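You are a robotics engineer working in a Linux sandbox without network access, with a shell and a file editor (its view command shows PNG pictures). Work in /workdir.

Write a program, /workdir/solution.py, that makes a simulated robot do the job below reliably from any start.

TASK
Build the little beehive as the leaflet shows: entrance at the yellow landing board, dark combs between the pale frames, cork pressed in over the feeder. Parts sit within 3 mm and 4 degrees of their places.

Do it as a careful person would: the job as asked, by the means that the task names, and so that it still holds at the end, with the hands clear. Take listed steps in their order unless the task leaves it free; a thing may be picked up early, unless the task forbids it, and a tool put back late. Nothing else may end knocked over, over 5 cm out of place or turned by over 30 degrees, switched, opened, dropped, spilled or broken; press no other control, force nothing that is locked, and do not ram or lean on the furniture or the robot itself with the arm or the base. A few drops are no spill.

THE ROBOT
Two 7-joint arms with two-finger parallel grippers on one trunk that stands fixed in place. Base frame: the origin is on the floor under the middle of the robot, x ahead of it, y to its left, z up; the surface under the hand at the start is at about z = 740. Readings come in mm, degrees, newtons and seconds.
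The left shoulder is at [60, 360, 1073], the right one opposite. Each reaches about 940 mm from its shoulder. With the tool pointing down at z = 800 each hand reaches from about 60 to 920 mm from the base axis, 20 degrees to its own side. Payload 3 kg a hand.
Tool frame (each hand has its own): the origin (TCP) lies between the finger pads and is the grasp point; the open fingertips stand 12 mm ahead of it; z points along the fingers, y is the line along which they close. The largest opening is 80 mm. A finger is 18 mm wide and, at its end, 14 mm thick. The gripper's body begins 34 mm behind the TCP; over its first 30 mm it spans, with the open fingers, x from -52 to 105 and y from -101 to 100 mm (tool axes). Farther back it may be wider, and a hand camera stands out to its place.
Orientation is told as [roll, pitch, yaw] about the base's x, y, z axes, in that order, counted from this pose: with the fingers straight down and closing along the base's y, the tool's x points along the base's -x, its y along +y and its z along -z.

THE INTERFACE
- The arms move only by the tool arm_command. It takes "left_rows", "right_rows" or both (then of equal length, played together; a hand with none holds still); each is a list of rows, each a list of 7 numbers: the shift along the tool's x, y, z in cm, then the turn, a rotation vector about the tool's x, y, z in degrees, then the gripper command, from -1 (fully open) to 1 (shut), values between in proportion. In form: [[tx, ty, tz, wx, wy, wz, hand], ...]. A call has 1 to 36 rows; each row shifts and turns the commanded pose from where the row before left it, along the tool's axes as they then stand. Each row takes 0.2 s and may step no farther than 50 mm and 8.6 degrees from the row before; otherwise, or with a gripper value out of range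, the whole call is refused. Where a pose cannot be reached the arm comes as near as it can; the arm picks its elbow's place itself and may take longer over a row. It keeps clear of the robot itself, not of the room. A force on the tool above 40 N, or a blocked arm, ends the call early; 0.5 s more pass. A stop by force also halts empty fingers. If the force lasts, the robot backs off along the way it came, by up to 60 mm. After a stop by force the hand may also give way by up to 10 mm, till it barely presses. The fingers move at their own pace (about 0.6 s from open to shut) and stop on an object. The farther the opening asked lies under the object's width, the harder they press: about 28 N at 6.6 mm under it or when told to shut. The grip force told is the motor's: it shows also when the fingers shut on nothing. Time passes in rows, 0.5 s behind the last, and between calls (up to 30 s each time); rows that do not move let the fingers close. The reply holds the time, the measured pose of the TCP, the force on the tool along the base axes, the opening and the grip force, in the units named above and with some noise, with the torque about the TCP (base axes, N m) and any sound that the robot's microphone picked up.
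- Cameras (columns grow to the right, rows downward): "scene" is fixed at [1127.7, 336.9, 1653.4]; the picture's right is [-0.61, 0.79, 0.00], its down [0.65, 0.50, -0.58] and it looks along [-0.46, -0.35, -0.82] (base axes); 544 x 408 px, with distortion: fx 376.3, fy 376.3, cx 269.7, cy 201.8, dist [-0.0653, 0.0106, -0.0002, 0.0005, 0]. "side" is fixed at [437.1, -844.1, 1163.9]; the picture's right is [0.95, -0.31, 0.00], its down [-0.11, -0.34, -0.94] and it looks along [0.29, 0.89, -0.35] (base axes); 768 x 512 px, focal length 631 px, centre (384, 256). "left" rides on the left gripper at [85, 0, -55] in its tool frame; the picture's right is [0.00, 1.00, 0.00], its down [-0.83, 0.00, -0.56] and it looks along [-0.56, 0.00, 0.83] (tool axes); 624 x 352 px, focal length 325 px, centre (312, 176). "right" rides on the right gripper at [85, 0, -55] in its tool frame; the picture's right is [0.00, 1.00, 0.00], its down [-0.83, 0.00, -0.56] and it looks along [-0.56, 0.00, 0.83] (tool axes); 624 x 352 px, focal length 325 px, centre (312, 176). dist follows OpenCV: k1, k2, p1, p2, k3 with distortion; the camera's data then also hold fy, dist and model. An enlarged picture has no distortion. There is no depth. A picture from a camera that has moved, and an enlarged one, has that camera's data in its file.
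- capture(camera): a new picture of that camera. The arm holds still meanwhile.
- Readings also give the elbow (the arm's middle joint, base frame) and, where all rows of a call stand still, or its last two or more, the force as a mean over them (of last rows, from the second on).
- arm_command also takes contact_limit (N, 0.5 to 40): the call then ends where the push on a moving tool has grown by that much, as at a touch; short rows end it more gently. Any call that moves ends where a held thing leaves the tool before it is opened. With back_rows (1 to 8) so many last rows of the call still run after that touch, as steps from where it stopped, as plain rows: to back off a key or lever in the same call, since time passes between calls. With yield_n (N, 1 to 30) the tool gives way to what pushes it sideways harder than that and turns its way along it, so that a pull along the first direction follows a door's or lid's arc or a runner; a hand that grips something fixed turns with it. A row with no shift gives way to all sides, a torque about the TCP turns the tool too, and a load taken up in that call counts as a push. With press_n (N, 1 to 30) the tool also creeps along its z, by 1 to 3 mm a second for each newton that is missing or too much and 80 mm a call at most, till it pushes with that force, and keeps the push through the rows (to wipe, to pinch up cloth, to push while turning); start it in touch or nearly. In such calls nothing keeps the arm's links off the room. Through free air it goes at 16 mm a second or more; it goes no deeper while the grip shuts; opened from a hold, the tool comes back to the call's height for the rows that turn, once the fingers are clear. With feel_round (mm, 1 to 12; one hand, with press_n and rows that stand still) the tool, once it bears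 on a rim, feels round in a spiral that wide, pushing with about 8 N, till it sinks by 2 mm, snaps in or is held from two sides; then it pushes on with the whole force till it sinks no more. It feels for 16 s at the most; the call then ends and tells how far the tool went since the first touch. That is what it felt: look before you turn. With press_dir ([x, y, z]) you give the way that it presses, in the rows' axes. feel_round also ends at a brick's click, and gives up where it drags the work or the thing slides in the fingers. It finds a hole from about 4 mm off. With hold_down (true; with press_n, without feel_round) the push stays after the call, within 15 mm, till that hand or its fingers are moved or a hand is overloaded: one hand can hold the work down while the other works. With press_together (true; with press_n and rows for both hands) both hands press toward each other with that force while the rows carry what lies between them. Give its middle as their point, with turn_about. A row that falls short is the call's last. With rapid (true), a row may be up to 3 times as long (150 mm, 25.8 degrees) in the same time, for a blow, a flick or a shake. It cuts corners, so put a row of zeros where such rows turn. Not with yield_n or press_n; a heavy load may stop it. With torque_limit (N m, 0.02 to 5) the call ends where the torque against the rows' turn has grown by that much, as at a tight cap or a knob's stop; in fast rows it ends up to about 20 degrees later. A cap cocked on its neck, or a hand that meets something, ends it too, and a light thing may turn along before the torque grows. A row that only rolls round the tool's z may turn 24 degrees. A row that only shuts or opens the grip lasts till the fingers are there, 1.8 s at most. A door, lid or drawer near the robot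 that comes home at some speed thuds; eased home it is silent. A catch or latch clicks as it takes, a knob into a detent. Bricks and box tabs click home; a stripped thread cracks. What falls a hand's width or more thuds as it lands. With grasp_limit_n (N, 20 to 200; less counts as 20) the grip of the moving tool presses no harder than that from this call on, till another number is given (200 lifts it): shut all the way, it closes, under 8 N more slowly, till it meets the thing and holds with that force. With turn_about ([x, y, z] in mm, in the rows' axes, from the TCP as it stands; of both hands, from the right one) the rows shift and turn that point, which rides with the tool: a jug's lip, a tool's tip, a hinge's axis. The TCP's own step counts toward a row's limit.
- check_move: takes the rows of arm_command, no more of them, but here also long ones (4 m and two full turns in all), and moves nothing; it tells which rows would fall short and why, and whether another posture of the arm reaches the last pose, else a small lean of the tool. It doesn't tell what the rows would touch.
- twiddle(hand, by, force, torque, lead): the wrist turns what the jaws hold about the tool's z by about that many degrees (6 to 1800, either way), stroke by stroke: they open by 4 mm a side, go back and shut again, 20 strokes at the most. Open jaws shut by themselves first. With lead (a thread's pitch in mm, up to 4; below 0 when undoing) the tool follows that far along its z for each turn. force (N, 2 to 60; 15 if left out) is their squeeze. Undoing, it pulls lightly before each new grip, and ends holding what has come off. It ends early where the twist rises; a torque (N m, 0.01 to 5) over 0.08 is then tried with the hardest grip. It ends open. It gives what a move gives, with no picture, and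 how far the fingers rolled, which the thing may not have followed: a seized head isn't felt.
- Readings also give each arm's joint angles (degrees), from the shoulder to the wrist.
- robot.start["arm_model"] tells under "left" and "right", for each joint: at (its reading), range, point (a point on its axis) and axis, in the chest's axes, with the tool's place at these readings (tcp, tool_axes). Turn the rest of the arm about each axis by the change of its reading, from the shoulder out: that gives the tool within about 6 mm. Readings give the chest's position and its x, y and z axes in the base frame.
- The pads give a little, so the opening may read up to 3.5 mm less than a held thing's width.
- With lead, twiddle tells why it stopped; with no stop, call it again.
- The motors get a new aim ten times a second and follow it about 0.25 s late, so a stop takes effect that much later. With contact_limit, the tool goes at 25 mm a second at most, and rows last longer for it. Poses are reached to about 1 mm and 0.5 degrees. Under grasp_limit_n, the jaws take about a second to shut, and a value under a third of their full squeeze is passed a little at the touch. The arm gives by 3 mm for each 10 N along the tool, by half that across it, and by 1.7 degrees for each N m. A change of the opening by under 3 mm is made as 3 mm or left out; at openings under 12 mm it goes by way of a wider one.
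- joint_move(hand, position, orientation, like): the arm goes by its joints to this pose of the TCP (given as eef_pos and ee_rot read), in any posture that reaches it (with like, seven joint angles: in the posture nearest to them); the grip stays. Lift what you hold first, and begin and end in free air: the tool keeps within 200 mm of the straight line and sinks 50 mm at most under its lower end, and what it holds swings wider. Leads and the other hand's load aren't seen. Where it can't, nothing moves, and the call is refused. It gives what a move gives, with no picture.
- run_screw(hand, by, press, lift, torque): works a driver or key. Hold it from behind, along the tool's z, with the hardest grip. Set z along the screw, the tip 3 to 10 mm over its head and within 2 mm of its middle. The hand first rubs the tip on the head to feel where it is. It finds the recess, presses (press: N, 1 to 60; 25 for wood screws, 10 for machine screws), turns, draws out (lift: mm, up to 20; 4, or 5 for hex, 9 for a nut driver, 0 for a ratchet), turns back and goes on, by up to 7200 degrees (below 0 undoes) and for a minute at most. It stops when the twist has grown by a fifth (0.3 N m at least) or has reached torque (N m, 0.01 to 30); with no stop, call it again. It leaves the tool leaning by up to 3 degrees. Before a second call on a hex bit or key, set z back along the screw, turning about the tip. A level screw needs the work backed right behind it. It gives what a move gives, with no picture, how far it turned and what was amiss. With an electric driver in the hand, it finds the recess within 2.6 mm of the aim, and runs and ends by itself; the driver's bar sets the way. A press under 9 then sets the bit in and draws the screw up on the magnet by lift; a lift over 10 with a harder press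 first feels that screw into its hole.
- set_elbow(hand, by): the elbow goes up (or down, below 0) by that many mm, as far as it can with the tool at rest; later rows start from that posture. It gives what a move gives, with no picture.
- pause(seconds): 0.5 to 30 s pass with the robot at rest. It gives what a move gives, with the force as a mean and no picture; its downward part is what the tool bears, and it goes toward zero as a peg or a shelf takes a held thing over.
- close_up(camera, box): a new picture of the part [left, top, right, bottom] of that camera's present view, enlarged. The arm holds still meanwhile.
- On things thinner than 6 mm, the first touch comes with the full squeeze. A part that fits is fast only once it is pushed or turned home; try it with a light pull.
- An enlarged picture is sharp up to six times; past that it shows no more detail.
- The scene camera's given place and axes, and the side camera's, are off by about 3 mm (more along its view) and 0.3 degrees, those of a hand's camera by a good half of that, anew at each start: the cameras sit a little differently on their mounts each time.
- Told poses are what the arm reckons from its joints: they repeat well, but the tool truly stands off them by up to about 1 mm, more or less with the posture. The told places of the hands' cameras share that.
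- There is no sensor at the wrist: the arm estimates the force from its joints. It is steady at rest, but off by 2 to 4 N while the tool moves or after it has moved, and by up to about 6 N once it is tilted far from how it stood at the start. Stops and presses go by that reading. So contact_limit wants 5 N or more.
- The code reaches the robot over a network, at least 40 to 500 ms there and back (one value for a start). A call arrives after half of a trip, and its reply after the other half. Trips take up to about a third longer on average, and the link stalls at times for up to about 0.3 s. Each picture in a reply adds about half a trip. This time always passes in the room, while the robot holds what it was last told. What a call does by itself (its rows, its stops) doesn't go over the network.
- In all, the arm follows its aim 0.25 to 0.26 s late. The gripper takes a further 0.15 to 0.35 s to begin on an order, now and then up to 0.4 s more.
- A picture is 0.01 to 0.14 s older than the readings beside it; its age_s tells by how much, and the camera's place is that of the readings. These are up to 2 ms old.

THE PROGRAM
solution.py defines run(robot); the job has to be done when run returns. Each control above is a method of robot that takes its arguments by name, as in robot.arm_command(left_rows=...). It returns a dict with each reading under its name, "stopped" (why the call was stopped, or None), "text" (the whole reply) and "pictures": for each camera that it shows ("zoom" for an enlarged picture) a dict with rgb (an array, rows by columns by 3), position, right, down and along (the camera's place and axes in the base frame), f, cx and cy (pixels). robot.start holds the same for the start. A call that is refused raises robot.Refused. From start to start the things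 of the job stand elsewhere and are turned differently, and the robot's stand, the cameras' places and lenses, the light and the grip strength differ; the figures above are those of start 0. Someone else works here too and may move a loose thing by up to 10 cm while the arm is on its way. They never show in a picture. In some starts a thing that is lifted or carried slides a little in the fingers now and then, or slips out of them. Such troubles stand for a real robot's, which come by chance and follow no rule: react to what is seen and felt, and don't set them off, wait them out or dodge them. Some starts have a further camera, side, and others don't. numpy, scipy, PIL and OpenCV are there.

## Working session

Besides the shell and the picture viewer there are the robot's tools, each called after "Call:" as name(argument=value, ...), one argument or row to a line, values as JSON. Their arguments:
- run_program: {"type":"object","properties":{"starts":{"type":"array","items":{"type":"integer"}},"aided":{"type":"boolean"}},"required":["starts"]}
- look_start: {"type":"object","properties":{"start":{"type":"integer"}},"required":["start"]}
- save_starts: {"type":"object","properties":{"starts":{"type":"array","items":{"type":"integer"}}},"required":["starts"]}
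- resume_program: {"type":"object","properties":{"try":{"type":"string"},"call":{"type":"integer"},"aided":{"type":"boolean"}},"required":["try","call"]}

Start 0 reads:
time: 0.0
left_eef_pos: [583.7, 182.1, 1023.0]
left_ee_rot: [0.0, 0.0, 0.0]
left_contact_force: [0.0, 0.0, 0.0]
left_wrist_torque: [0.0, 0.0, 0.0]
left_gripper_width: 80.1
left_grip_force: 0.0
left_joint angles: [14.0, 3.8, 4.8, 121.2, -0.4, 55.0, 19.0]
left_elbow: [157.9, 328.1, 1382.9]
right_eef_pos: [634.7, -224.2, 1108.4]
right_ee_rot: [0.0, 0.0, 0.0]
right_contact_force: [0.0, 0.0, 0.0]
right_wrist_torque: [0.0, 0.0, 0.0]
right_gripper_width: 80.1
right_grip_force: 0.1
right_joint angles: [8.7, 6.0, 4.8, 105.4, -0.5, 68.6, 13.7]
right_elbow: [171.9, -335.9, 1379.0]
chest position: [0.1, -0.0, 1072.8]
chest axes: [[1.0, 0.0, 0.0], [0.0, 1.0, 0.0], [0.0, 0.0, 1.0]]
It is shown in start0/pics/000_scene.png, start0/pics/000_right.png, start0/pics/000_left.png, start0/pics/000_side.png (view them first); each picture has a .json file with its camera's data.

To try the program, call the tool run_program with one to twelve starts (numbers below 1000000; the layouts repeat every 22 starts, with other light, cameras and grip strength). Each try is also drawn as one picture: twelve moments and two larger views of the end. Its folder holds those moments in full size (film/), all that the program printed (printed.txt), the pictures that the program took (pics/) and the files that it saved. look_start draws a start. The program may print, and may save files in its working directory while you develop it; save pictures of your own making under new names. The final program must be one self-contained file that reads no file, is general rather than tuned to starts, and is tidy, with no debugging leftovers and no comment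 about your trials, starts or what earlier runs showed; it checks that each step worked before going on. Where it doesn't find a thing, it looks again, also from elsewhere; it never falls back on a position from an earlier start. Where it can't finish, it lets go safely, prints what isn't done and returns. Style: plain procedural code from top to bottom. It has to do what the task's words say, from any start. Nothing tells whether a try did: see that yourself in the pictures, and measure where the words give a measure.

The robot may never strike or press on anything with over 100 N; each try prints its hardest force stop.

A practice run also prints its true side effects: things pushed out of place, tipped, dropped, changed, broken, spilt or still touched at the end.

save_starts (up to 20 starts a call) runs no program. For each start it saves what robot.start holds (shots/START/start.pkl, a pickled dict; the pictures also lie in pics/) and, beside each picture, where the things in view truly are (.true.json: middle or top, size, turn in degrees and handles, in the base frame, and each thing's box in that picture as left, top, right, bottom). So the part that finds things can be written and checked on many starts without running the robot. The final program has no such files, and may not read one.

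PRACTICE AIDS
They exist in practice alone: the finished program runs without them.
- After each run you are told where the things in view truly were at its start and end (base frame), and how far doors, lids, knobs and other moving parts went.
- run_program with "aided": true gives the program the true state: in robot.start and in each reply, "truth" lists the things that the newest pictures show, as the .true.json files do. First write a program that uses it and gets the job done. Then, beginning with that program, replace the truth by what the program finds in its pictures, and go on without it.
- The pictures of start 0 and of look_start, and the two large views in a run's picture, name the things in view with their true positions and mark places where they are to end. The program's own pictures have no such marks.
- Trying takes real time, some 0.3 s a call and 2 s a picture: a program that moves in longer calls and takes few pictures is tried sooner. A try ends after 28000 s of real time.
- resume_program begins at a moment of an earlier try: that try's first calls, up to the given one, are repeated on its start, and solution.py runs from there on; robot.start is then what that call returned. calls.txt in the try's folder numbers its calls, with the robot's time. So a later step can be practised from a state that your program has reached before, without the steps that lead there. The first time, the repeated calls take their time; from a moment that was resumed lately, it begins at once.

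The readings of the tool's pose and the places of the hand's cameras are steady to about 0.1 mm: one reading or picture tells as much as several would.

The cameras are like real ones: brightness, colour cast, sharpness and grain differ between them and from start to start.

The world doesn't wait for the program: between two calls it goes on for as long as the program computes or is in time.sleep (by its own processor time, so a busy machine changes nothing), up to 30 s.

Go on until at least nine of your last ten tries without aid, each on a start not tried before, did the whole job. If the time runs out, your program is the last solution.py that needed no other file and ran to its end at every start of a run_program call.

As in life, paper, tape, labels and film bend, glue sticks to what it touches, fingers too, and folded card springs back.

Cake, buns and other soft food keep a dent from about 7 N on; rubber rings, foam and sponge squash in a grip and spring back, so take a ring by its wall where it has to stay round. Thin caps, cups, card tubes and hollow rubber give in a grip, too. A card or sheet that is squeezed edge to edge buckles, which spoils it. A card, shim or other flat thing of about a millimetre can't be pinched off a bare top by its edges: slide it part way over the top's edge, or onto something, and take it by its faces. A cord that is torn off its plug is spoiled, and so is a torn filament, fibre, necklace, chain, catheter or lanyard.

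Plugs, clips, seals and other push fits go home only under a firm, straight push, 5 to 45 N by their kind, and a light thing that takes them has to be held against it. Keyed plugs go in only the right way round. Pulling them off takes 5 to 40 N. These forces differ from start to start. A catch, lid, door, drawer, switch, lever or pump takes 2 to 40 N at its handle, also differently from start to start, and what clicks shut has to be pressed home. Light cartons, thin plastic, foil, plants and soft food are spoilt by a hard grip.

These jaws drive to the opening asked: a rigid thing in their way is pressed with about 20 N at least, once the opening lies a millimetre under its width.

```bash
cd /workdir; ls -laR . | head -50; cat start0/pics/*.json; nproc; python3 -c "import cv2, scipy, numpy; print(cv2.__version__, scipy.__version__, numpy.__version__)"
```

```text
.:
total 16
drwxr-xr-x  4 agent agent 4096 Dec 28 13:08 .
drwxr-xr-x 22 root  root  4096 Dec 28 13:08 ..
drwxr-xr-x  2 agent agent 4096 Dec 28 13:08 pics
drwxr-xr-x  3 agent agent 4096 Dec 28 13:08 start0

./pics:
total 8
drwxr-xr-x 2 agent agent 4096 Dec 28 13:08 .
drwxr-xr-x 4 agent agent 4096 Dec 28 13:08 ..

./start0:
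total 12
drwxr-xr-x 3 agent agent 4096 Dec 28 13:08 .
drwxr-xr-x 4 agent agent 4096 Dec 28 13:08 ..
drwxr-xr-x 2 agent agent 4096 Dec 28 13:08 pics

./start0/pics:
total 1556
drwxr-xr-x 2 agent agent   4096 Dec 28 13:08 .
drwxr-xr-x 3 agent agent   4096 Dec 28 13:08 ..
-rw-r--r-- 1 agent agent    194 Jan  1  1970 000_left.json
-rw-r--r-- 1 agent agent 290676 Jan  1  1970 000_left.png
-rw-r--r-- 1 agent agent    192 Jan  1  1970 000_right.json
-rw-r--r-- 1 agent agent 304149 Jan  1  1970 000_right.png
-rw-r--r-- 1 agent agent    276 Jan  1  1970 000_scene.json
-rw-r--r-- 1 agent agent 383251 Jan  1  1970 000_scene.png
-rw-r--r-- 1 agent agent    195 Jan  1  1970 000_side.json
-rw-r--r-- 1 agent agent 584405 Jan  1  1970 000_side.png
{"position": [498.7, 181.8, 1077.6], "right": [-0.0023, 1.0, -0.0001], "down": [0.8261, 0.0019, 0.5637], "along": [0.5637, 0.0012, -0.8261], "f": 325.2, "cx": 312.0, "cy": 176.0, "age_s": 0.089}{"position": [550.2, -224.7, 1163.2], "right": [-0.0026, 1.0, -0.0], "down": [0.8259, 0.0021, 0.5639], "along": [0.5639, 0.0015, -0.8259], "f": 325.2, "cx": 312.0, "cy": 176.0, "age_s": 0.102}{"position": [1127.7, 336.9, 1653.4], "right": [-0.6073, 0.7944, 0.0], "down": [0.6476, 0.4951, -0.5792], "along": [-0.4601, -0.3518, -0.8152], "f": 376.3, "cx": 269.7, "cy": 201.8, "fy": 376.3, "dist": [-0.0653, 0.0106, -0.0002, 0.0005, 0], "model": "radial", "age_s": 0.098}{"position": [437.1, -844.1, 1163.9], "right": [0.951, -0.3092, 0.0], "down": [-0.1093, -0.3363, -0.9354], "along": [0.2892, 0.8895, -0.3536], "f": 631.3, "cx": 384.0, "cy": 256.0, "age_s": 0.11}2
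4.12.0 1.16.1 2.3.5
```

View /workdir/start0/pics/000_scene.png

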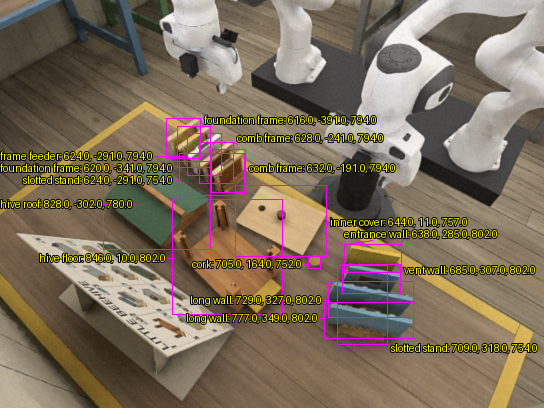

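View /workdir/start0/pics/000_right.png

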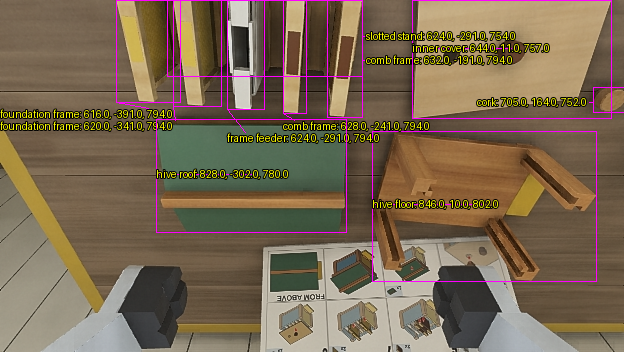

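View /workdir/start0/pics/000_left.png

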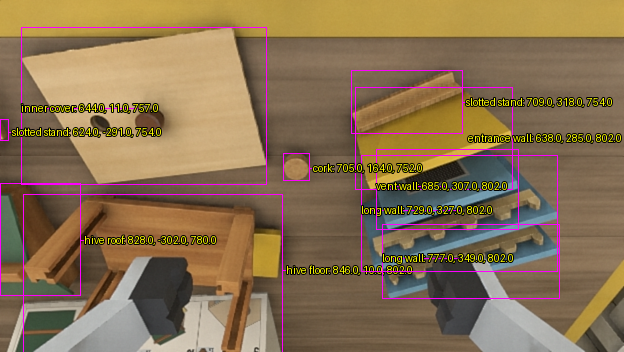

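View /workdir/start0/pics/000_side.png

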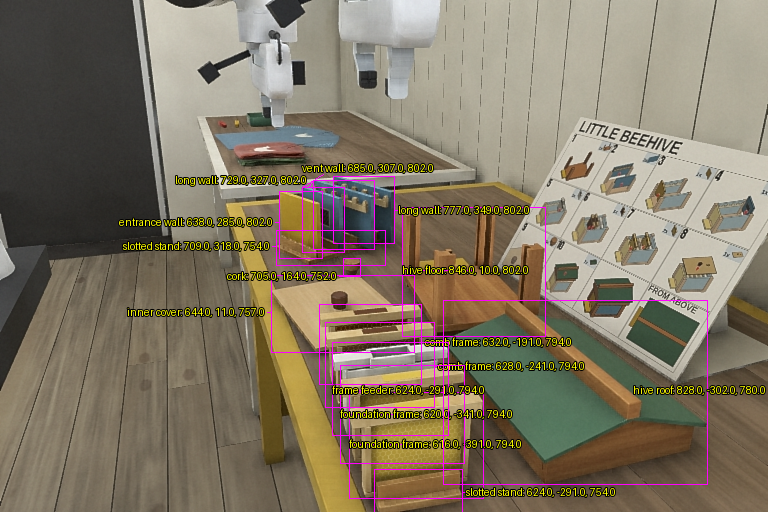

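Call:
save_starts(
  starts=[0,1,2,3,4,5,6,7,8,9,10,11,12,13,14,15,16,17,18,19],
)

```text
shots/0: start.pkl, pics/000_scene.true.json, pics/000_right.true.json, pics/000_left.true.json, pics/000_side.true.json
shots/1: start.pkl, pics/000_scene.true.json, pics/000_right.true.json, pics/000_left.true.json, pics/000_side.true.json
shots/2: start.pkl, pics/000_scene.true.json, pics/000_right.true.json, pics/000_left.true.json, pics/000_side.true.json
shots/3: start.pkl, pics/000_scene.true.json, pics/000_right.true.json, pics/000_left.true.json, pics/000_side.true.json
shots/4: start.pkl, pics/000_scene.true.json, pics/000_right.true.json, pics/000_left.true.json, pics/000_side.true.json
shots/5: start.pkl, pics/000_scene.true.json, pics/000_right.true.json, pics/000_left.true.json, pics/000_side.true.json
shots/6: start.pkl, pics/000_scene.true.json, pics/000_right.true.json, pics/000_left.true.json, pics/000_side.true.json
shots/7: start.pkl, pics/000_scene.true.json, pics/000_right.true.json, pics/000_left.true.json, pics/000_side.true.json
shots/8: start.pkl, pics/000_scene.true.json, pics/000_right.true.json, pics/000_left.true.json, pics/000_side.true.json
shots/9: start.pkl, pics/000_scene.true.json, pics/000_right.true.json, pics/000_left.true.json, pics/000_side.true.json
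shots/10: start.pkl, pics/000_scene.true.json, pics/000_right.true.json, pics/000_left.true.json, pics/000_side.true.json
shots/11: start.pkl, pics/000_scene.true.json, pics/000_right.true.json, pics/000_left.true.json, pics/000_side.true.json
shots/12: start.pkl, pics/000_scene.true.json, pics/000_right.true.json, pics/000_left.true.json, pics/000_side.true.json
shots/13: start.pkl, pics/000_scene.true.json, pics/000_right.true.json, pics/000_left.true.json, pics/000_side.true.json
shots/14: start.pkl, pics/000_scene.true.json, pics/000_right.true.json, pics/000_left.true.json, pics/000_side.true.json
shots/15: start.pkl, pics/000_scene.true.json, pics/000_right.true.json, pics/000_left.true.json, pics/000_side.true.json
shots/16: start.pkl, pics/000_scene.true.json, pics/000_right.true.json, pics/000_left.true.json, pics/000_side.true.json
shots/17: start.pkl, pics/000_scene.true.json, pics/000_right.true.json, pics/000_left.true.json, pics/000_side.true.json
shots/18: start.pkl, pics/000_scene.true.json, pics/000_right.true.json, pics/000_left.true.json, pics/000_side.true.json
shots/19: start.pkl, pics/000_scene.true.json, pics/000_right.true.json, pics/000_left.true.json, pics/000_side.true.json
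```

Call:
look_start(
  start=1,
)

```text
time: 0.0
left_eef_pos: [626.2, 294.9, 1078.5]
left_ee_rot: [0.0, -0.1, 0.0]
left_contact_force: [0.0, 0.0, 0.0]
left_wrist_torque: [0.0, 0.0, 0.0]
left_gripper_width: 80.2
left_grip_force: 0.1
left_joint angles: [3.4, 3.5, 3.3, 113.2, -0.2, 63.3, 6.7]
left_elbow: [160.9, 349.0, 1383.1]
right_eef_pos: [598.4, -293.9, 1029.5]
right_ee_rot: [0.0, 0.0, 0.0]
right_contact_force: [0.0, 0.0, 0.0]
right_wrist_torque: [0.0, 0.0, 0.0]
right_gripper_width: 80.2
right_grip_force: 0.0
right_joint angles: [5.3, 1.6, 1.7, 123.0, -0.1, 55.4, 7.0]
right_elbow: [150.9, -349.1, 1387.1]
chest position: [0.1, -0.2, 1073.1]
chest axes: [[1.0, 0.0, 0.0], [0.0, 1.0, 0.0], [0.0, 0.0, 1.0]]
pictures: runs/002_start1/pics/000_scene.png, runs/002_start1/pics/000_right.png, runs/002_start1/pics/000_left.png, runs/002_start1/pics/000_side.png
```

```bash
cd /workdir; ls -R shots/0 runs; cat shots/0/pics/000_scene.true.json; echo; python3 -c "
import pickle
s=pickle.load(open('shots/0/start.pkl','rb'))
for k,v in s.items():
    if k=='pictures':
        for c,p in v.items(): print(c,{a:(b if a!='rgb' else b.shape) for a,b in p.items()})
    else: print(k,repr(v))
"
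```

```text
runs:
002_start1

runs/002_start1:
pics

runs/002_start1/pics:
000_left.json
000_left.png
000_right.json
000_right.png
000_scene.json
000_scene.png
000_side.json
000_side.png

shots/0:
pics
start.pkl

shots/0/pics:
000_left.json
000_left.png
000_left.true.json
000_right.json
000_right.png
000_right.true.json
000_scene.json
000_scene.png
000_scene.true.json
000_side.json
000_side.png
000_side.true.json
{"time_s": 0.0, "things": [{"name": "hive floor", "centre": [846.0, 10.0, 802.0], "size": [252.0, 154.0, 125.0], "yaw": -96.0, "tilt": 0, "foot_top_z": [740.0, 865.0], "box": [172, 199, 282, 314]}, {"name": "long wall", "centre": [729.0, 327.0, 802.0], "size": [177.0, 16.0, 105.0], "yaw": 115.0, "tilt": 0, "foot_top_z": [750.0, 855.0], "box": [328, 281, 413, 317]}, {"name": "long wall", "centre": [777.0, 349.0, 802.0], "size": [177.0, 16.0, 105.0], "yaw": 115.0, "tilt": 0, "foot_top_z": [750.0, 855.0], "box": [324, 302, 413, 338]}, {"name": "entrance wall", "centre": [638.0, 285.0, 802.0], "size": [117.0, 9.0, 105.0], "yaw": -65.0, "tilt": 0, "foot_top_z": [750.0, 855.0], "box": [344, 244, 401, 272]}, {"name": "vent wall", "centre": [685.0, 307.0, 802.0], "size": [117.0, 9.0, 105.0], "yaw": -65.0, "tilt": 0, "foot_top_z": [750.0, 855.0], "box": [342, 264, 400, 293]}, {"name": "foundation frame", "centre": [616.0, -391.0, 794.0], "size": [121.0, 16.0, 89.0], "yaw": -5.0, "tilt": 0, "foot_top_z": [750.0, 839.0], "box": [166, 118, 200, 158]}, {"name": "comb frame", "centre": [628.0, -241.0, 794.0], "size": [121.0, 16.0, 89.0], "yaw": -5.0, "tilt": 0, "foot_top_z": [750.0, 839.0], "box": [199, 142, 233, 183]}, {"name": "comb frame", "centre": [632.0, -191.0, 794.0], "size": [121.0, 16.0, 89.0], "yaw": -5.0, "tilt": 0, "foot_top_z": [750.0, 839.0], "box": [211, 149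, 245, 192]}, {"name": "foundation frame", "centre": [620.0, -341.0, 794.0], "size": [121.0, 16.0, 89.0], "yaw": -5.0, "tilt": 0, "foot_top_z": [750.0, 839.0], "box": [177, 126, 210, 167]}, {"name": "frame feeder", "centre": [624.0, -291.0, 794.0], "size": [121.0, 24.0, 89.0], "yaw": -5.0, "tilt": 0, "foot_top_z": [750.0, 839.0], "box": [187, 133, 221, 175]}, {"name": "inner cover", "centre": [644.0, 11.0, 757.0], "size": [214.0, 154.0, 34.0], "yaw": -82.0, "tilt": 0, "foot_top_z": [740.0, 774.0], "box": [235, 185, 326, 256]}, {"name": "hive roof", "centre": [828.0, -302.0, 780.0], "size": [248.0, 190.0, 81.0], "yaw": -90.0, "tilt": 0, "foot_top_z": [740.0, 821.0], "box": [103, 161, 210, 249]}, {"name": "cork", "centre": [705.0, 164.0, 752.0], "size": [30.0, 30.0, 25.0], "yaw": -85.0, "tilt": 0, "foot_top_z": [740.0, 765.0], "box": [308, 256, 320, 268]}, {"name": "slotted stand", "centre": [709.0, 318.0, 754.0], "size": [110.0, 200.0, 28.0], "yaw": -65.0, "tilt": 0, "foot_top_z": [740.0, 768.0], "box": [337, 265, 387, 344]}, {"name": "slotted stand", "centre": [624.0, -291.0, 754.0], "size": [80.0, 244.0, 28.0], "yaw": -5.0, "tilt": 0, "foot_top_z": [740.0, 768.0], "box": [179, 153, 244, 195]}]}
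stopped None
text 'time: 0.0\nleft_eef_pos: [583.7, 182.1, 1023.0]\nleft_ee_rot: [0.0, 0.0, 0.0]\nleft_contact_force: [0.0, 0.0, 0.0]\nleft_wrist_torque: [0.0, 0.0, 0.0]\nleft_gripper_width: 80.1\nleft_grip_force: 0.0\nleft_joint angles: [14.0, 3.8, 4.8, 121.2, -0.4, 55.0, 19.0]\nleft_elbow: [157.9, 328.1, 1382.9]\nright_eef_pos: [634.7, -224.2, 1108.4]\nright_ee_rot: [0.0, 0.0, 0.0]\nright_contact_force: [0.0, 0.0, 0.0]\nright_wrist_torque: [0.0, 0.0, 0.0]\nright_gripper_width: 80.1\nright_grip_force: 0.1\nright_joint angles: [8.7, 6.0, 4.8, 105.4, -0.5, 68.6, 13.7]\nright_elbow: [171.9, -335.9, 1379.0]\nchest position: [0.1, -0.0, 1072.8]\nchest axes: [[1.0, 0.0, 0.0], [0.0, 1.0, 0.0], [0.0, 0.0, 1.0]]'
time 0.0
left_eef_pos [583.7, 182.1, 1023.0]
left_ee_rot [0.0, 0.0, 0.0]
left_contact_force [0.0, 0.0, 0.0]
left_wrist_torque [0.0, 0.0, 0.0]
left_gripper_width 80.1
left_grip_force 0.0
left_joint angles [14.0, 3.8, 4.8, 121.2, -0.4, 55.0, 19.0]
left_elbow [157.9, 328.1, 1382.9]
right_eef_pos [634.7, -224.2, 1108.4]
right_ee_rot [0.0, 0.0, 0.0]
right_contact_force [0.0, 0.0, 0.0]
right_wrist_torque [0.0, 0.0, 0.0]
right_gripper_width 80.1
right_grip_force 0.1
right_joint angles [8.7, 6.0, 4.8, 105.4, -0.5, 68.6, 13.7]
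right_elbow [171.9, -335.9, 1379.0]
chest position [0.1, -0.0, 1072.8]
chest axes [[1.0, 0.0, 0.0], [0.0, 1.0, 0.0], [0.0, 0.0, 1.0]]
scene {'position': array([1127.7,  336.9, 1653.4]), 'right': array([-0.6073,  0.7944,  0.    ]), 'down': array([ 0.6476,  0.4951, -0.5792]), 'along': array([-0.4601, -0.3518, -0.8152]), 'f': 376.3, 'cx': 269.7, 'cy': 201.8, 'fy': 376.3, 'dist': array([-0.0653,  0.0106, -0.0002,  0.0005,  0.    ]), 'model': 'radial', 'age_s': 0.098, 'rgb': (408, 544, 3)}
right {'position': array([ 550.2, -224.7, 1163.2]), 'right': array([-0.0026,  1.    , -0.    ]), 'down': array([0.8259, 0.0021, 0.5639]), 'along': array([ 0.5639,  0.0015, -0.8259]), 'f': 325.2, 'cx': 312.0, 'cy': 176.0, 'age_s': 0.102, 'rgb': (352, 624, 3)}
left {'position': array([ 498.7,  181.8, 1077.6]), 'right': array([-2.3e-03,  1.0e+00, -1.0e-04]), 'down': array([0.8261, 0.0019, 0.5637]), 'along': array([ 0.5637,  0.0012, -0.8261]), 'f': 325.2, 'cx': 312.0, 'cy': 176.0, 'age_s': 0.089, 'rgb': (352, 624, 3)}
side {'position': array([ 437.1, -844.1, 1163.9]), 'right': array([ 0.951 , -0.3092,  0.    ]), 'down': array([-0.1093, -0.3363, -0.9354]), 'along': array([ 0.2892,  0.8895, -0.3536]), 'f': 631.3, 'cx': 384.0, 'cy': 256.0, 'age_s': 0.11, 'rgb': (512, 768, 3)}
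arm_model {'left': {'at': [14.03, 3.81, 4.81, 121.21, -0.39, 54.99, 19.05], 'range': [[-164.0, 164.0], [-99.0, 99.0], [-164.0, 164.0], [6.0, 174.0], [-164.0, 164.0], [-33.0, 179.0], [-209.0, 119.0]], 'point': [[60.0, 360.0, 0.0], [60.0, 360.0, 0.0], [80.4, 354.9, 315.3], [158.3, 328.3, 309.8], [500.5, 210.8, 157.1], [500.5, 210.8, 157.1], [583.7, 182.0, 50.1]], 'axis': [[0.0, 0.0, -1.0], [0.2424, 0.9702, 0.0], [-0.0645, 0.0161, -0.9978], [0.3227, 0.9465, -0.0056], [-0.7742, 0.2673, 0.5738], [0.3264, 0.9452, 0.0], [0.0001, 0.0, 1.0]], 'slides': [False, False, False, False, False, False, False], 'tcp': [583.7, 182.0, -49.9], 'tool_axes': [[-1.0, 0.0, 0.0001], [0.0, 1.0, 0.0], [-0.0001, 0.0, -1.0]]}, 'right': {'at': [8.69, 5.99, 4.81, 105.43, -0.54, 68.57, 13.66], 'range': [[-164.0, 164.0], [-99.0, 99.0], [-164.0, 164.0], [6.0, 174.0], [-164.0, 164.0], [-33.0, 179.0], [-209.0, 119.0]], 'point': [[60.0, -360.0, 0.0], [60.0, -360.0, 0.0], [92.6, -355.0, 314.3], [172.4, -335.8, 305.7], [549.2, -245.0, 242.3], [549.2, -245.0, 242.3], [634.8, -224.2, 135.4]], 'axis': [[0.0, 0.0, 1.0], [-0.151, 0.9885, 0.0], [0.1032, 0.0158, 0.9945], [-0.233, 0.9725, 0.0088], [0.9047, 0.22, -0.365], [-0.2363, 0.9717, -0.0001], [0.0005, 0.0, -1.0]], 'slides': [False, False, False, False, False, False, False], 'tcp': [634.8, -224.2, 35.4], 'tool_axes': [[-1.0, -0.0002, -0.0005], [-0.0002, 1.0, 0.0], [0.0005, 0.0, -1.0]]}}
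```

View /workdir/runs/002_start1/pics/000_scene.png

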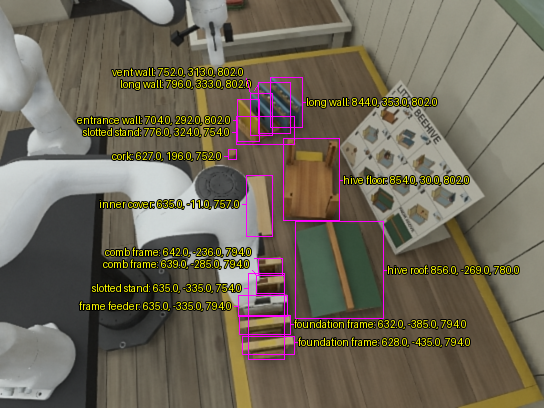

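Call:
save_starts(
  starts=[20,21,22,23,24,25,26,27,28,29,30,31,32,33,34,35,36,37,38,39],
)

```text
shots/20: start.pkl, pics/000_scene.true.json, pics/000_right.true.json, pics/000_left.true.json, pics/000_side.true.json
shots/21: start.pkl, pics/000_scene.true.json, pics/000_right.true.json, pics/000_left.true.json, pics/000_side.true.json
shots/22: start.pkl, pics/000_scene.true.json, pics/000_right.true.json, pics/000_left.true.json, pics/000_side.true.json
shots/23: start.pkl, pics/000_scene.true.json, pics/000_right.true.json, pics/000_left.true.json, pics/000_side.true.json
shots/24: start.pkl, pics/000_scene.true.json, pics/000_right.true.json, pics/000_left.true.json, pics/000_side.true.json
shots/25: start.pkl, pics/000_scene.true.json, pics/000_right.true.json, pics/000_left.true.json, pics/000_side.true.json
shots/26: start.pkl, pics/000_scene.true.json, pics/000_right.true.json, pics/000_left.true.json, pics/000_side.true.json
shots/27: start.pkl, pics/000_scene.true.json, pics/000_right.true.json, pics/000_left.true.json, pics/000_side.true.json
shots/28: start.pkl, pics/000_scene.true.json, pics/000_right.true.json, pics/000_left.true.json, pics/000_side.true.json
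shots/29: start.pkl, pics/000_scene.true.json, pics/000_right.true.json, pics/000_left.true.json, pics/000_side.true.json
shots/30: start.pkl, pics/000_scene.true.json, pics/000_right.true.json, pics/000_left.true.json, pics/000_side.true.json
shots/31: start.pkl, pics/000_scene.true.json, pics/000_right.true.json, pics/000_left.true.json, pics/000_side.true.json
shots/32: start.pkl, pics/000_scene.true.json, pics/000_right.true.json, pics/000_left.true.json, pics/000_side.true.json
shots/33: start.pkl, pics/000_scene.true.json, pics/000_right.true.json, pics/000_left.true.json, pics/000_side.true.json
shots/34: start.pkl, pics/000_scene.true.json, pics/000_right.true.json, pics/000_left.true.json, pics/000_side.true.json
shots/35: start.pkl, pics/000_scene.true.json, pics/000_right.true.json, pics/000_left.true.json, pics/000_side.true.json
shots/36: start.pkl, pics/000_scene.true.json, pics/000_right.true.json, pics/000_left.true.json, pics/000_side.true.json
shots/37: start.pkl, pics/000_scene.true.json, pics/000_right.true.json, pics/000_left.true.json, pics/000_side.true.json
shots/38: start.pkl, pics/000_scene.true.json, pics/000_right.true.json, pics/000_left.true.json, pics/000_side.true.json
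shots/39: start.pkl, pics/000_scene.true.json, pics/000_right.true.json, pics/000_left.true.json, pics/000_side.true.json
```

```bash
cd /workdir; cat > tab.py <<'E'
import json,pickle,glob,sys
for i in list(range(24)):
    try: s=pickle.load(open(f'shots/{i}/start.pkl','rb'))
    except: continue
    T={}
    t=json.load(open(f'shots/{i}/pics/000_scene.true.json'))['things']
    print('---',i,list(s['pictures']),s['pictures']['scene']['position'],s['pictures']['scene']['rgb'].shape, s['left_eef_pos'],s['right_eef_pos'],s['chest position'])
    print('; '.join(f"{x['name'][:9]} {int(x['centre'][0])},{int(x['centre'][1])},{int(x['foot_top_z'][0])} y{int(x['yaw'])}" for x in t))
E
python3 tab.py
```

```text
--- 0 ['scene', 'right', 'left', 'side'] [1127.7  336.9 1653.4] (408, 544, 3) [583.7, 182.1, 1023.0] [634.7, -224.2, 1108.4] [0.1, -0.0, 1072.8]
hive floo 846,10,740 y-96; long wall 729,327,750 y115; long wall 777,349,750 y115; entrance  638,285,750 y-65; vent wall 685,307,750 y-65; foundatio 616,-391,750 y-5; comb fram 628,-241,750 y-5; comb fram 632,-191,750 y-5; foundatio 620,-341,750 y-5; frame fee 624,-291,750 y-5; inner cov 644,11,740 y-82; hive roof 828,-302,740 y-90; cork 705,164,740 y-85; slotted s 709,318,740 y-65; slotted s 624,-291,740 y-5
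--- 1 ['scene', 'right', 'left', 'side'] [ 613.7 -551.7 1694.1] (408, 544, 3) [626.2, 294.9, 1078.5] [598.4, -293.9, 1029.5] [0.1, -0.2, 1073.1]
hive floo 854,30,740 y-106; long wall 796,333,750 y114; long wall 844,353,750 y114; entrance  704,292,750 y-66; vent wall 752,313,750 y-66; foundatio 628,-435,750 y-4; comb fram 639,-285,750 y-4; comb fram 642,-236,750 y-4; foundatio 632,-385,750 y-4; frame fee 635,-335,750 y-4; inner cov 635,-11,740 y-94; hive roof 856,-269,740 y-93; cork 627,196,740 y-92; slotted s 635,-335,740 y-4; slotted s 776,324,740 y-66
--- 2 ['scene', 'right', 'left', 'side'] [ 374.1 -806.4 1901.7] (408, 544, 3) [576.4, 271.5, 1035.2] [560.8, -272.4, 1006.6] [0.1, 0.1, 1072.9]
hive floo 870,30,740 y-109; long wall 748,299,750 y73; long wall 797,284,750 y73; entrance  652,328,750 y-107; vent wall 701,313,750 y-107; foundatio 632,-448,750 y-4; comb fram 642,-299,750 y-4; comb fram 646,-249,750 y-4; foundatio 636,-399,750 y-4; frame fee 639,-349,750 y-4; inner cov 656,-32,740 y-90; hive roof 838,-296,740 y-100; cork 607,173,740 y-84; slotted s 639,-349,740 y-4; slotted s 726,305,740 y-107
--- 3 ['scene', 'right', 'left', 'side'] [  572.7 -1074.1  1614.4] (408, 544, 3) [641.4, 243.0, 1004.9] [519.9, -281.1, 1067.5] [-0.0, 0.0, 1072.9]
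hive floo 878,11,740 y-95; long wall 720,320,750 y102; long wall 771,331,750 y102; entrance  622,300,750 y-78; vent wall 673,310,750 y-78; foundatio 612,-369,750 y-1; comb fram 614,-219,750 y-1; comb fram 614,-169,750 y-1; foundatio 613,-319,750 y-1; frame fee 613,-269,750 y-1; inner cov 673,21,740 y-87; hive roof 832,-304,740 y-109; cork 608,184,740 y-84; slotted s 698,316,740 y-78; slotted s 613,-269,740 y-1
--- 4 ['scene', 'right', 'left', 'side'] [1077.6 -788.2 1845.8] (408, 544, 3) [541.9, 213.1, 1085.9] [590.7, -203.7, 1041.8] [0.0, 0.2, 1073.0]
hive floo 856,38,740 y-78; long wall 808,306,750 y96; long wall 860,312,750 y96; entrance  709,296,750 y-84; vent wall 760,301,750 y-84; foundatio 624,-359,750 y2; comb fram 617,-209,750 y2; comb fram 615,-159,750 y2; foundatio 622,-309,750 y2; frame fee 619,-259,750 y2; inner cov 638,12,740 y-96; hive roof 853,-288,740 y-96; cork 632,223,740 y-94; slotted s 619,-259,740 y2; slotted s 786,304,740 y-84
--- 5 ['scene', 'right', 'left', 'side'] [ 759.6 -793.8 1479.5] (408, 544, 3) [646.7, 233.3, 1053.9] [496.7, -210.6, 1069.6] [0.0, 0.0, 1073.0]
hive floo 850,54,740 y-89; long wall 693,292,750 y89; long wall 745,291,750 y89; entrance  593,294,750 y-91; vent wall 645,293,750 y-91; foundatio 620,-424,750 y0; comb fram 620,-274,750 y0; comb fram 620,-224,750 y0; foundatio 620,-374,750 y0; frame fee 620,-324,750 y0; inner cov 658,-9,740 y-87; hive roof 827,-288,740 y-85; cork 633,195,740 y-72; slotted s 671,293,740 y-91; slotted s 620,-324,740 y0
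--- 6 ['scene', 'right', 'left', 'side'] [ 932.8 -690.8 1499.5] (408, 544, 3) [530.0, 231.9, 1017.1] [541.7, -227.4, 1090.0] [-0.2, 0.1, 1073.0]
hive floo 872,-4,740 y-79; long wall 815,264,750 y120; long wall 860,290,750 y120; entrance  728,214,750 y-60; vent wall 773,240,750 y-60; foundatio 639,-346,750 y-2; comb fram 644,-196,750 y-2; comb fram 646,-146,750 y-2; foundatio 640,-296,750 y-2; frame fee 642,-246,750 y-2; inner cov 668,15,740 y-90; hive roof 863,-289,740 y-94; cork 573,167,740 y-115; slotted s 642,-246,740 y-2; slotted s 795,253,740 y-60
--- 7 ['scene', 'right', 'left', 'side'] [ 268.3  951.7 1685.4] (408, 544, 3) [608.0, 277.8, 1059.8] [562.1, -195.8, 1011.5] [0.0, -0.0, 1073.1]
hive floo 878,16,740 y-96; long wall 781,331,750 y126; long wall 823,362,750 y126; entrance  700,272,750 y-54; vent wall 742,303,750 y-54; foundatio 608,-413,750 y-3; comb fram 615,-263,750 y-3; comb fram 618,-213,750 y-3; foundatio 610,-363,750 y-3; frame fee 613,-313,750 y-3; inner cov 696,5,740 y-90; hive roof 841,-308,740 y-106; cork 612,175,740 y-101; slotted s 613,-313,740 y-3; slotted s 763,318,740 y-54
--- 8 ['scene', 'right', 'left', 'side'] [  45.5  929.3 1576.1] (408, 544, 3) [568.2, 223.4, 1010.2] [660.6, -225.4, 1053.0] [-0.0, 0.0, 1073.1]
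hive floo 852,-2,740 y-107; long wall 810,332,750 y119; long wall 856,358,750 y119; entrance  723,283,750 y-61; vent wall 768,309,750 y-61; foundatio 621,-425,750 y-2; comb fram 626,-275,750 y-2; comb fram 627,-225,750 y-2; foundatio 623,-375,750 y-2; frame fee 624,-325,750 y-2; inner cov 637,26,740 y-91; hive roof 844,-294,740 y-88; cork 591,227,740 y-106; slotted s 624,-325,740 y-2; slotted s 791,321,740 y-61
--- 9 ['scene', 'right', 'left', 'side'] [ 494.  -683.  1515.3] (408, 544, 3) [592.5, 194.2, 1060.0] [473.1, -271.3, 1010.7] [0.0, 0.0, 1073.1]
hive floo 857,-12,740 y-88; long wall 768,295,750 y90; long wall 820,294,750 y90; entrance  668,296,750 y-90; vent wall 720,295,750 y-90; foundatio 622,-418,750 y-4; comb fram 631,-268,750 y-4; comb fram 635,-218,750 y-4; foundatio 625,-368,750 y-4; frame fee 628,-318,750 y-4; inner cov 645,-41,740 y-85; hive roof 821,-302,740 y-92; cork 603,128,740 y-111; slotted s 628,-318,740 y-4; slotted s 746,295,740 y-90
--- 10 ['scene', 'right', 'left', 'side'] [1006.4 -651.  1538.9] (408, 544, 3) [649.8, 257.2, 1098.0] [579.6, -196.7, 1095.4] [-0.1, 0.0, 1073.0]
hive floo 848,17,740 y-99; long wall 803,276,750 y92; long wall 855,278,750 y92; entrance  703,272,750 y-88; vent wall 755,274,750 y-88; foundatio 630,-407,750 y3; comb fram 622,-257,750 y3; comb fram 620,-207,750 y3; foundatio 627,-357,750 y3; frame fee 625,-307,750 y3; inner cov 631,-29,740 y-90; hive roof 840,-326,740 y-95; cork 610,164,740 y-70; slotted s 625,-307,740 y3; slotted s 781,275,740 y-88
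--- 11 ['scene', 'right', 'left', 'side'] [ 571.8 -900.2 1719.3] (408, 544, 3) [540.2, 160.2, 1011.0] [443.8, -742.3, 1008.3] [-0.0, 0.2, 1073.0]
hive floo 876,-15,740 y-84; long wall 794,270,750 y78; long wall 845,259,750 y78; entrance  695,290,750 y-102; vent wall 746,280,750 y-102; foundatio 620,-439,750 y-7; comb fram 639,-291,750 y-7; comb fram 645,-241,750 y-7; foundatio 626,-390,750 y-7; frame fee 632,-340,750 y-7; inner cov 644,9,740 y-93; hive roof 838,-332,740 y-90; cork 628,254,740 y-81; slotted s 772,275,740 y-102
--- 12 ['scene', 'right', 'left', 'side'] [ 504.1 -750.  1404.2] (408, 544, 3) [484.7, 247.6, 1002.1] [471.3, -203.2, 1101.3] [-0.0, 0.1, 1073.0]
hive floo 858,-7,740 y-92; long wall 754,282,750 y93; long wall 806,286,750 y93; entrance  653,276,750 y-87; vent wall 705,279,750 y-87; foundatio 612,-356,750 y-5; comb fram 623,-206,750 y-5; comb fram 627,-156,750 y-5; foundatio 616,-306,750 y-5; frame fee 620,-256,750 y-5; inner cov 657,-6,740 y-90; hive roof 831,-289,740 y-84; cork 594,198,740 y-85; slotted s 731,281,740 y-87; slotted s 620,-256,740 y-5
--- 13 ['scene', 'right', 'left', 'side'] [ 628.6  651.3 1527.7] (408, 544, 3) [495.5, 227.1, 1100.6] [610.5, -266.1, 1009.0] [0.0, 0.0, 1073.1]
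hive floo 873,29,740 y-110; long wall 773,300,750 y97; long wall 825,306,750 y97; entrance  673,288,750 y-83; vent wall 725,294,750 y-83; foundatio 622,-398,750 y2; comb fram 617,-249,750 y2; comb fram 616,-199,750 y2; foundatio 621,-349,750 y2; frame fee 619,-299,750 y2; inner cov 652,47,740 y-93; hive roof 831,-307,740 y-102; cork 579,205,740 y-102; slotted s 619,-299,740 y2; slotted s 751,297,740 y-83
--- 14 ['scene', 'right', 'left', 'side'] [ 758.4  716.6 1439.5] (408, 544, 3) [523.2, 230.3, 1041.8] [517.8, -246.6, 1063.2] [-0.1, -0.1, 1072.9]
hive floo 831,35,740 y-86; long wall 786,274,750 y88; long wall 838,272,750 y88; entrance  686,278,750 y-92; vent wall 738,276,750 y-92; foundatio 636,-357,750 y5; comb fram 622,-208,750 y5; comb fram 617,-158,750 y5; foundatio 631,-308,750 y5; frame fee 627,-258,750 y5; inner cov 636,31,740 y-88; hive roof 844,-245,740 y-89; cork 563,195,740 y-90; slotted s 627,-258,740 y5; slotted s 764,275,740 y-92
--- 15 ['scene', 'right', 'left', 'side'] [ 241.5  976.6 1582.9] (408, 544, 3) [645.5, 235.6, 1075.7] [592.4, -220.5, 1085.7] [-0.0, -0.0, 1073.0]
hive floo 835,33,740 y-97; long wall 810,290,750 y105; long wall 860,303,750 y105; entrance  713,263,750 y-75; vent wall 763,277,750 y-75; foundatio 639,-435,750 y-2; comb fram 645,-285,750 y-2; comb fram 647,-235,750 y-2; foundatio 641,-385,750 y-2; frame fee 643,-335,750 y-2; inner cov 642,48,740 y-87; hive roof 859,-260,740 y-87; cork 614,207,740 y-93; slotted s 643,-335,740 y-2; slotted s 788,284,740 y-75
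--- 16 ['scene', 'right', 'left', 'side'] [ 247.   622.  1385.6] (408, 544, 3) [530.0, 151.3, 1064.8] [476.2, -243.1, 1015.5] [0.1, -0.1, 1073.0]
hive floo 859,-12,740 y-80; long wall 773,308,750 y94; long wall 825,311,750 y94; entrance  673,301,750 y-86; vent wall 725,305,750 y-86; foundatio 630,-403,750 y-5; comb fram 643,-254,750 y-5; comb fram 648,-204,750 y-5; foundatio 634,-354,750 y-5; frame fee 639,-304,750 y-5; inner cov 652,-11,740 y-87; hive roof 820,-290,740 y-90; cork 575,202,740 y-68; slotted s 639,-304,740 y-5; slotted s 751,306,740 y-86
--- 17 ['scene', 'right', 'left', 'side'] [ 494.3 -776.6 1397.7] (408, 544, 3) [548.9, 186.6, 1061.2] [477.2, -214.8, 999.3] [0.1, 0.2, 1072.8]
hive floo 875,1,740 y-78; long wall 773,293,750 y78; long wall 824,282,750 y78; entrance  675,315,750 y-102; vent wall 726,304,750 y-102; foundatio 628,-394,750 y-1; comb fram 632,-244,750 y-1; comb fram 633,-194,750 y-1; foundatio 629,-344,750 y-1; frame fee 630,-294,750 y-1; inner cov 646,-12,740 y-79; hive roof 823,-331,740 y-90; cork 656,182,740 y-98; slotted s 630,-294,740 y-1; slotted s 751,298,740 y-102
--- 18 ['scene', 'right', 'left', 'side'] [ 242.4  900.8 1639.1] (408, 544, 3) [633.7, 238.0, 1102.5] [602.4, -218.6, 1103.0] [0.1, -0.1, 1072.8]
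hive floo 857,0,740 y-89; long wall 767,312,750 y88; long wall 819,310,750 y88; entrance  667,315,750 y-92; vent wall 719,313,750 y-92; foundatio 639,-375,750 y2; comb fram 634,-225,750 y2; comb fram 632,-175,750 y2; foundatio 637,-325,750 y2; frame fee 635,-275,750 y2; inner cov 664,2,740 y-78; hive roof 812,-306,740 y-90; cork 593,236,740 y-62; slotted s 635,-275,740 y2; slotted s 745,312,740 y-92
--- 19 ['scene', 'right', 'left', 'side'] [ 354.1 -765.6 1439.7] (408, 544, 3) [547.4, 205.9, 1070.8] [624.2, -214.7, 1075.0] [-0.0, -0.0, 1073.1]
hive floo 868,5,740 y-74; long wall 715,311,750 y76; long wall 765,298,750 y76; entrance  617,335,750 y-104; vent wall 668,323,750 y-104; foundatio 616,-410,750 y-3; comb fram 625,-260,750 y-3; comb fram 628,-210,750 y-3; foundatio 619,-360,750 y-3; frame fee 622,-310,750 y-3; inner cov 646,-2,740 y-83; hive roof 828,-317,740 y-93; cork 601,195,740 y-118; slotted s 622,-310,740 y-3; slotted s 693,316,740 y-104
--- 20 ['scene', 'right', 'left', 'side'] [ 671.3 -621.7 1608.3] (408, 544, 3) [605.9, 238.8, 1017.4] [554.9, -197.1, 1067.6] [0.0, -0.0, 1072.8]
hive floo 863,-11,740 y-91; long wall 811,290,750 y95; long wall 863,295,750 y95; entrance  711,282,750 y-85; vent wall 763,286,750 y-85; foundatio 626,-378,750 y0; comb fram 627,-228,750 y0; comb fram 627,-178,750 y0; foundatio 626,-328,750 y0; frame fee 626,-278,750 y0; inner cov 654,12,740 y-82; hive roof 807,-283,740 y-91; cork 627,175,740 y-109; slotted s 789,288,740 y-85; slotted s 626,-278,740 y0
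--- 21 ['scene', 'right', 'left', 'side'] [ 666.  -659.4 1573.5] (408, 544, 3) [533.0, 211.9, 1074.7] [541.6, -201.0, 1090.2] [0.1, -0.1, 1073.1]
hive floo 881,12,740 y-97; long wall 804,336,750 y90; long wall 856,336,750 y90; entrance  703,336,750 y-90; vent wall 755,336,750 y-90; foundatio 622,-364,750 y1; comb fram 619,-214,750 y1; comb fram 618,-164,750 y1; foundatio 621,-314,750 y1; frame fee 620,-264,750 y1; inner cov 693,-6,740 y-88; hive roof 860,-308,740 y-87; cork 572,147,740 y-96; slotted s 620,-264,740 y1; slotted s 781,336,740 y-90
--- 22 ['scene', 'right', 'left', 'side'] [ 477.2 -714.6 1457.9] (408, 544, 3) [550.0, 249.9, 1043.8] [641.6, -222.4, 1077.1] [-0.2, 0.1, 1073.1]
hive floo 846,10,740 y-96; long wall 729,327,750 y115; long wall 777,349,750 y115; entrance  638,285,750 y-65; vent wall 685,307,750 y-65; foundatio 616,-391,750 y-5; comb fram 628,-241,750 y-5; comb fram 632,-191,750 y-5; foundatio 620,-341,750 y-5; frame fee 624,-291,750 y-5; inner cov 644,11,740 y-82; hive roof 828,-302,740 y-90; cork 705,164,740 y-85; slotted s 624,-291,740 y-5; slotted s 709,318,740 y-65
--- 23 ['scene', 'right', 'left', 'side'] [ 420.4  769.  1383.7] (408, 544, 3) [606.1, 208.4, 1084.9] [601.9, -283.6, 1076.7] [-0.1, -0.0, 1073.2]
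hive floo 854,30,740 y-106; long wall 796,333,750 y114; long wall 844,353,750 y114; entrance  704,292,750 y-66; vent wall 752,313,750 y-66; foundatio 628,-435,750 y-4; comb fram 639,-285,750 y-4; comb fram 642,-236,750 y-4; foundatio 632,-385,750 y-4; frame fee 635,-335,750 y-4; inner cov 635,-11,740 y-94; hive roof 856,-269,740 y-93; cork 627,196,740 y-92; slotted s 635,-335,740 y-4; slotted s 776,324,740 y-66
```

```bash
cd /workdir; mkdir -p v; cat > mont.py <<'E'
import pickle,numpy as np,cv2,sys
ims=[]
for i in range(12):
    s=pickle.load(open(f'shots/{i}/start.pkl','rb'))
    ims.append(s['pictures']['scene']['rgb'])
M=np.vstack([np.hstack(ims[r*3:r*3+3]) for r in range(4)])
cv2.imwrite('v/m.png',M[...,::-1])
s=pickle.load(open(f'shots/0/start.pkl','rb'))
cv2.imwrite('v/side.png',cv2.resize(s['pictures']['side']['rgb'][100:,200:,::-1],None,fx=3,fy=3,interpolation=cv2.INTER_CUBIC))
E
python3 mont.py
```

```text
(no output)
```

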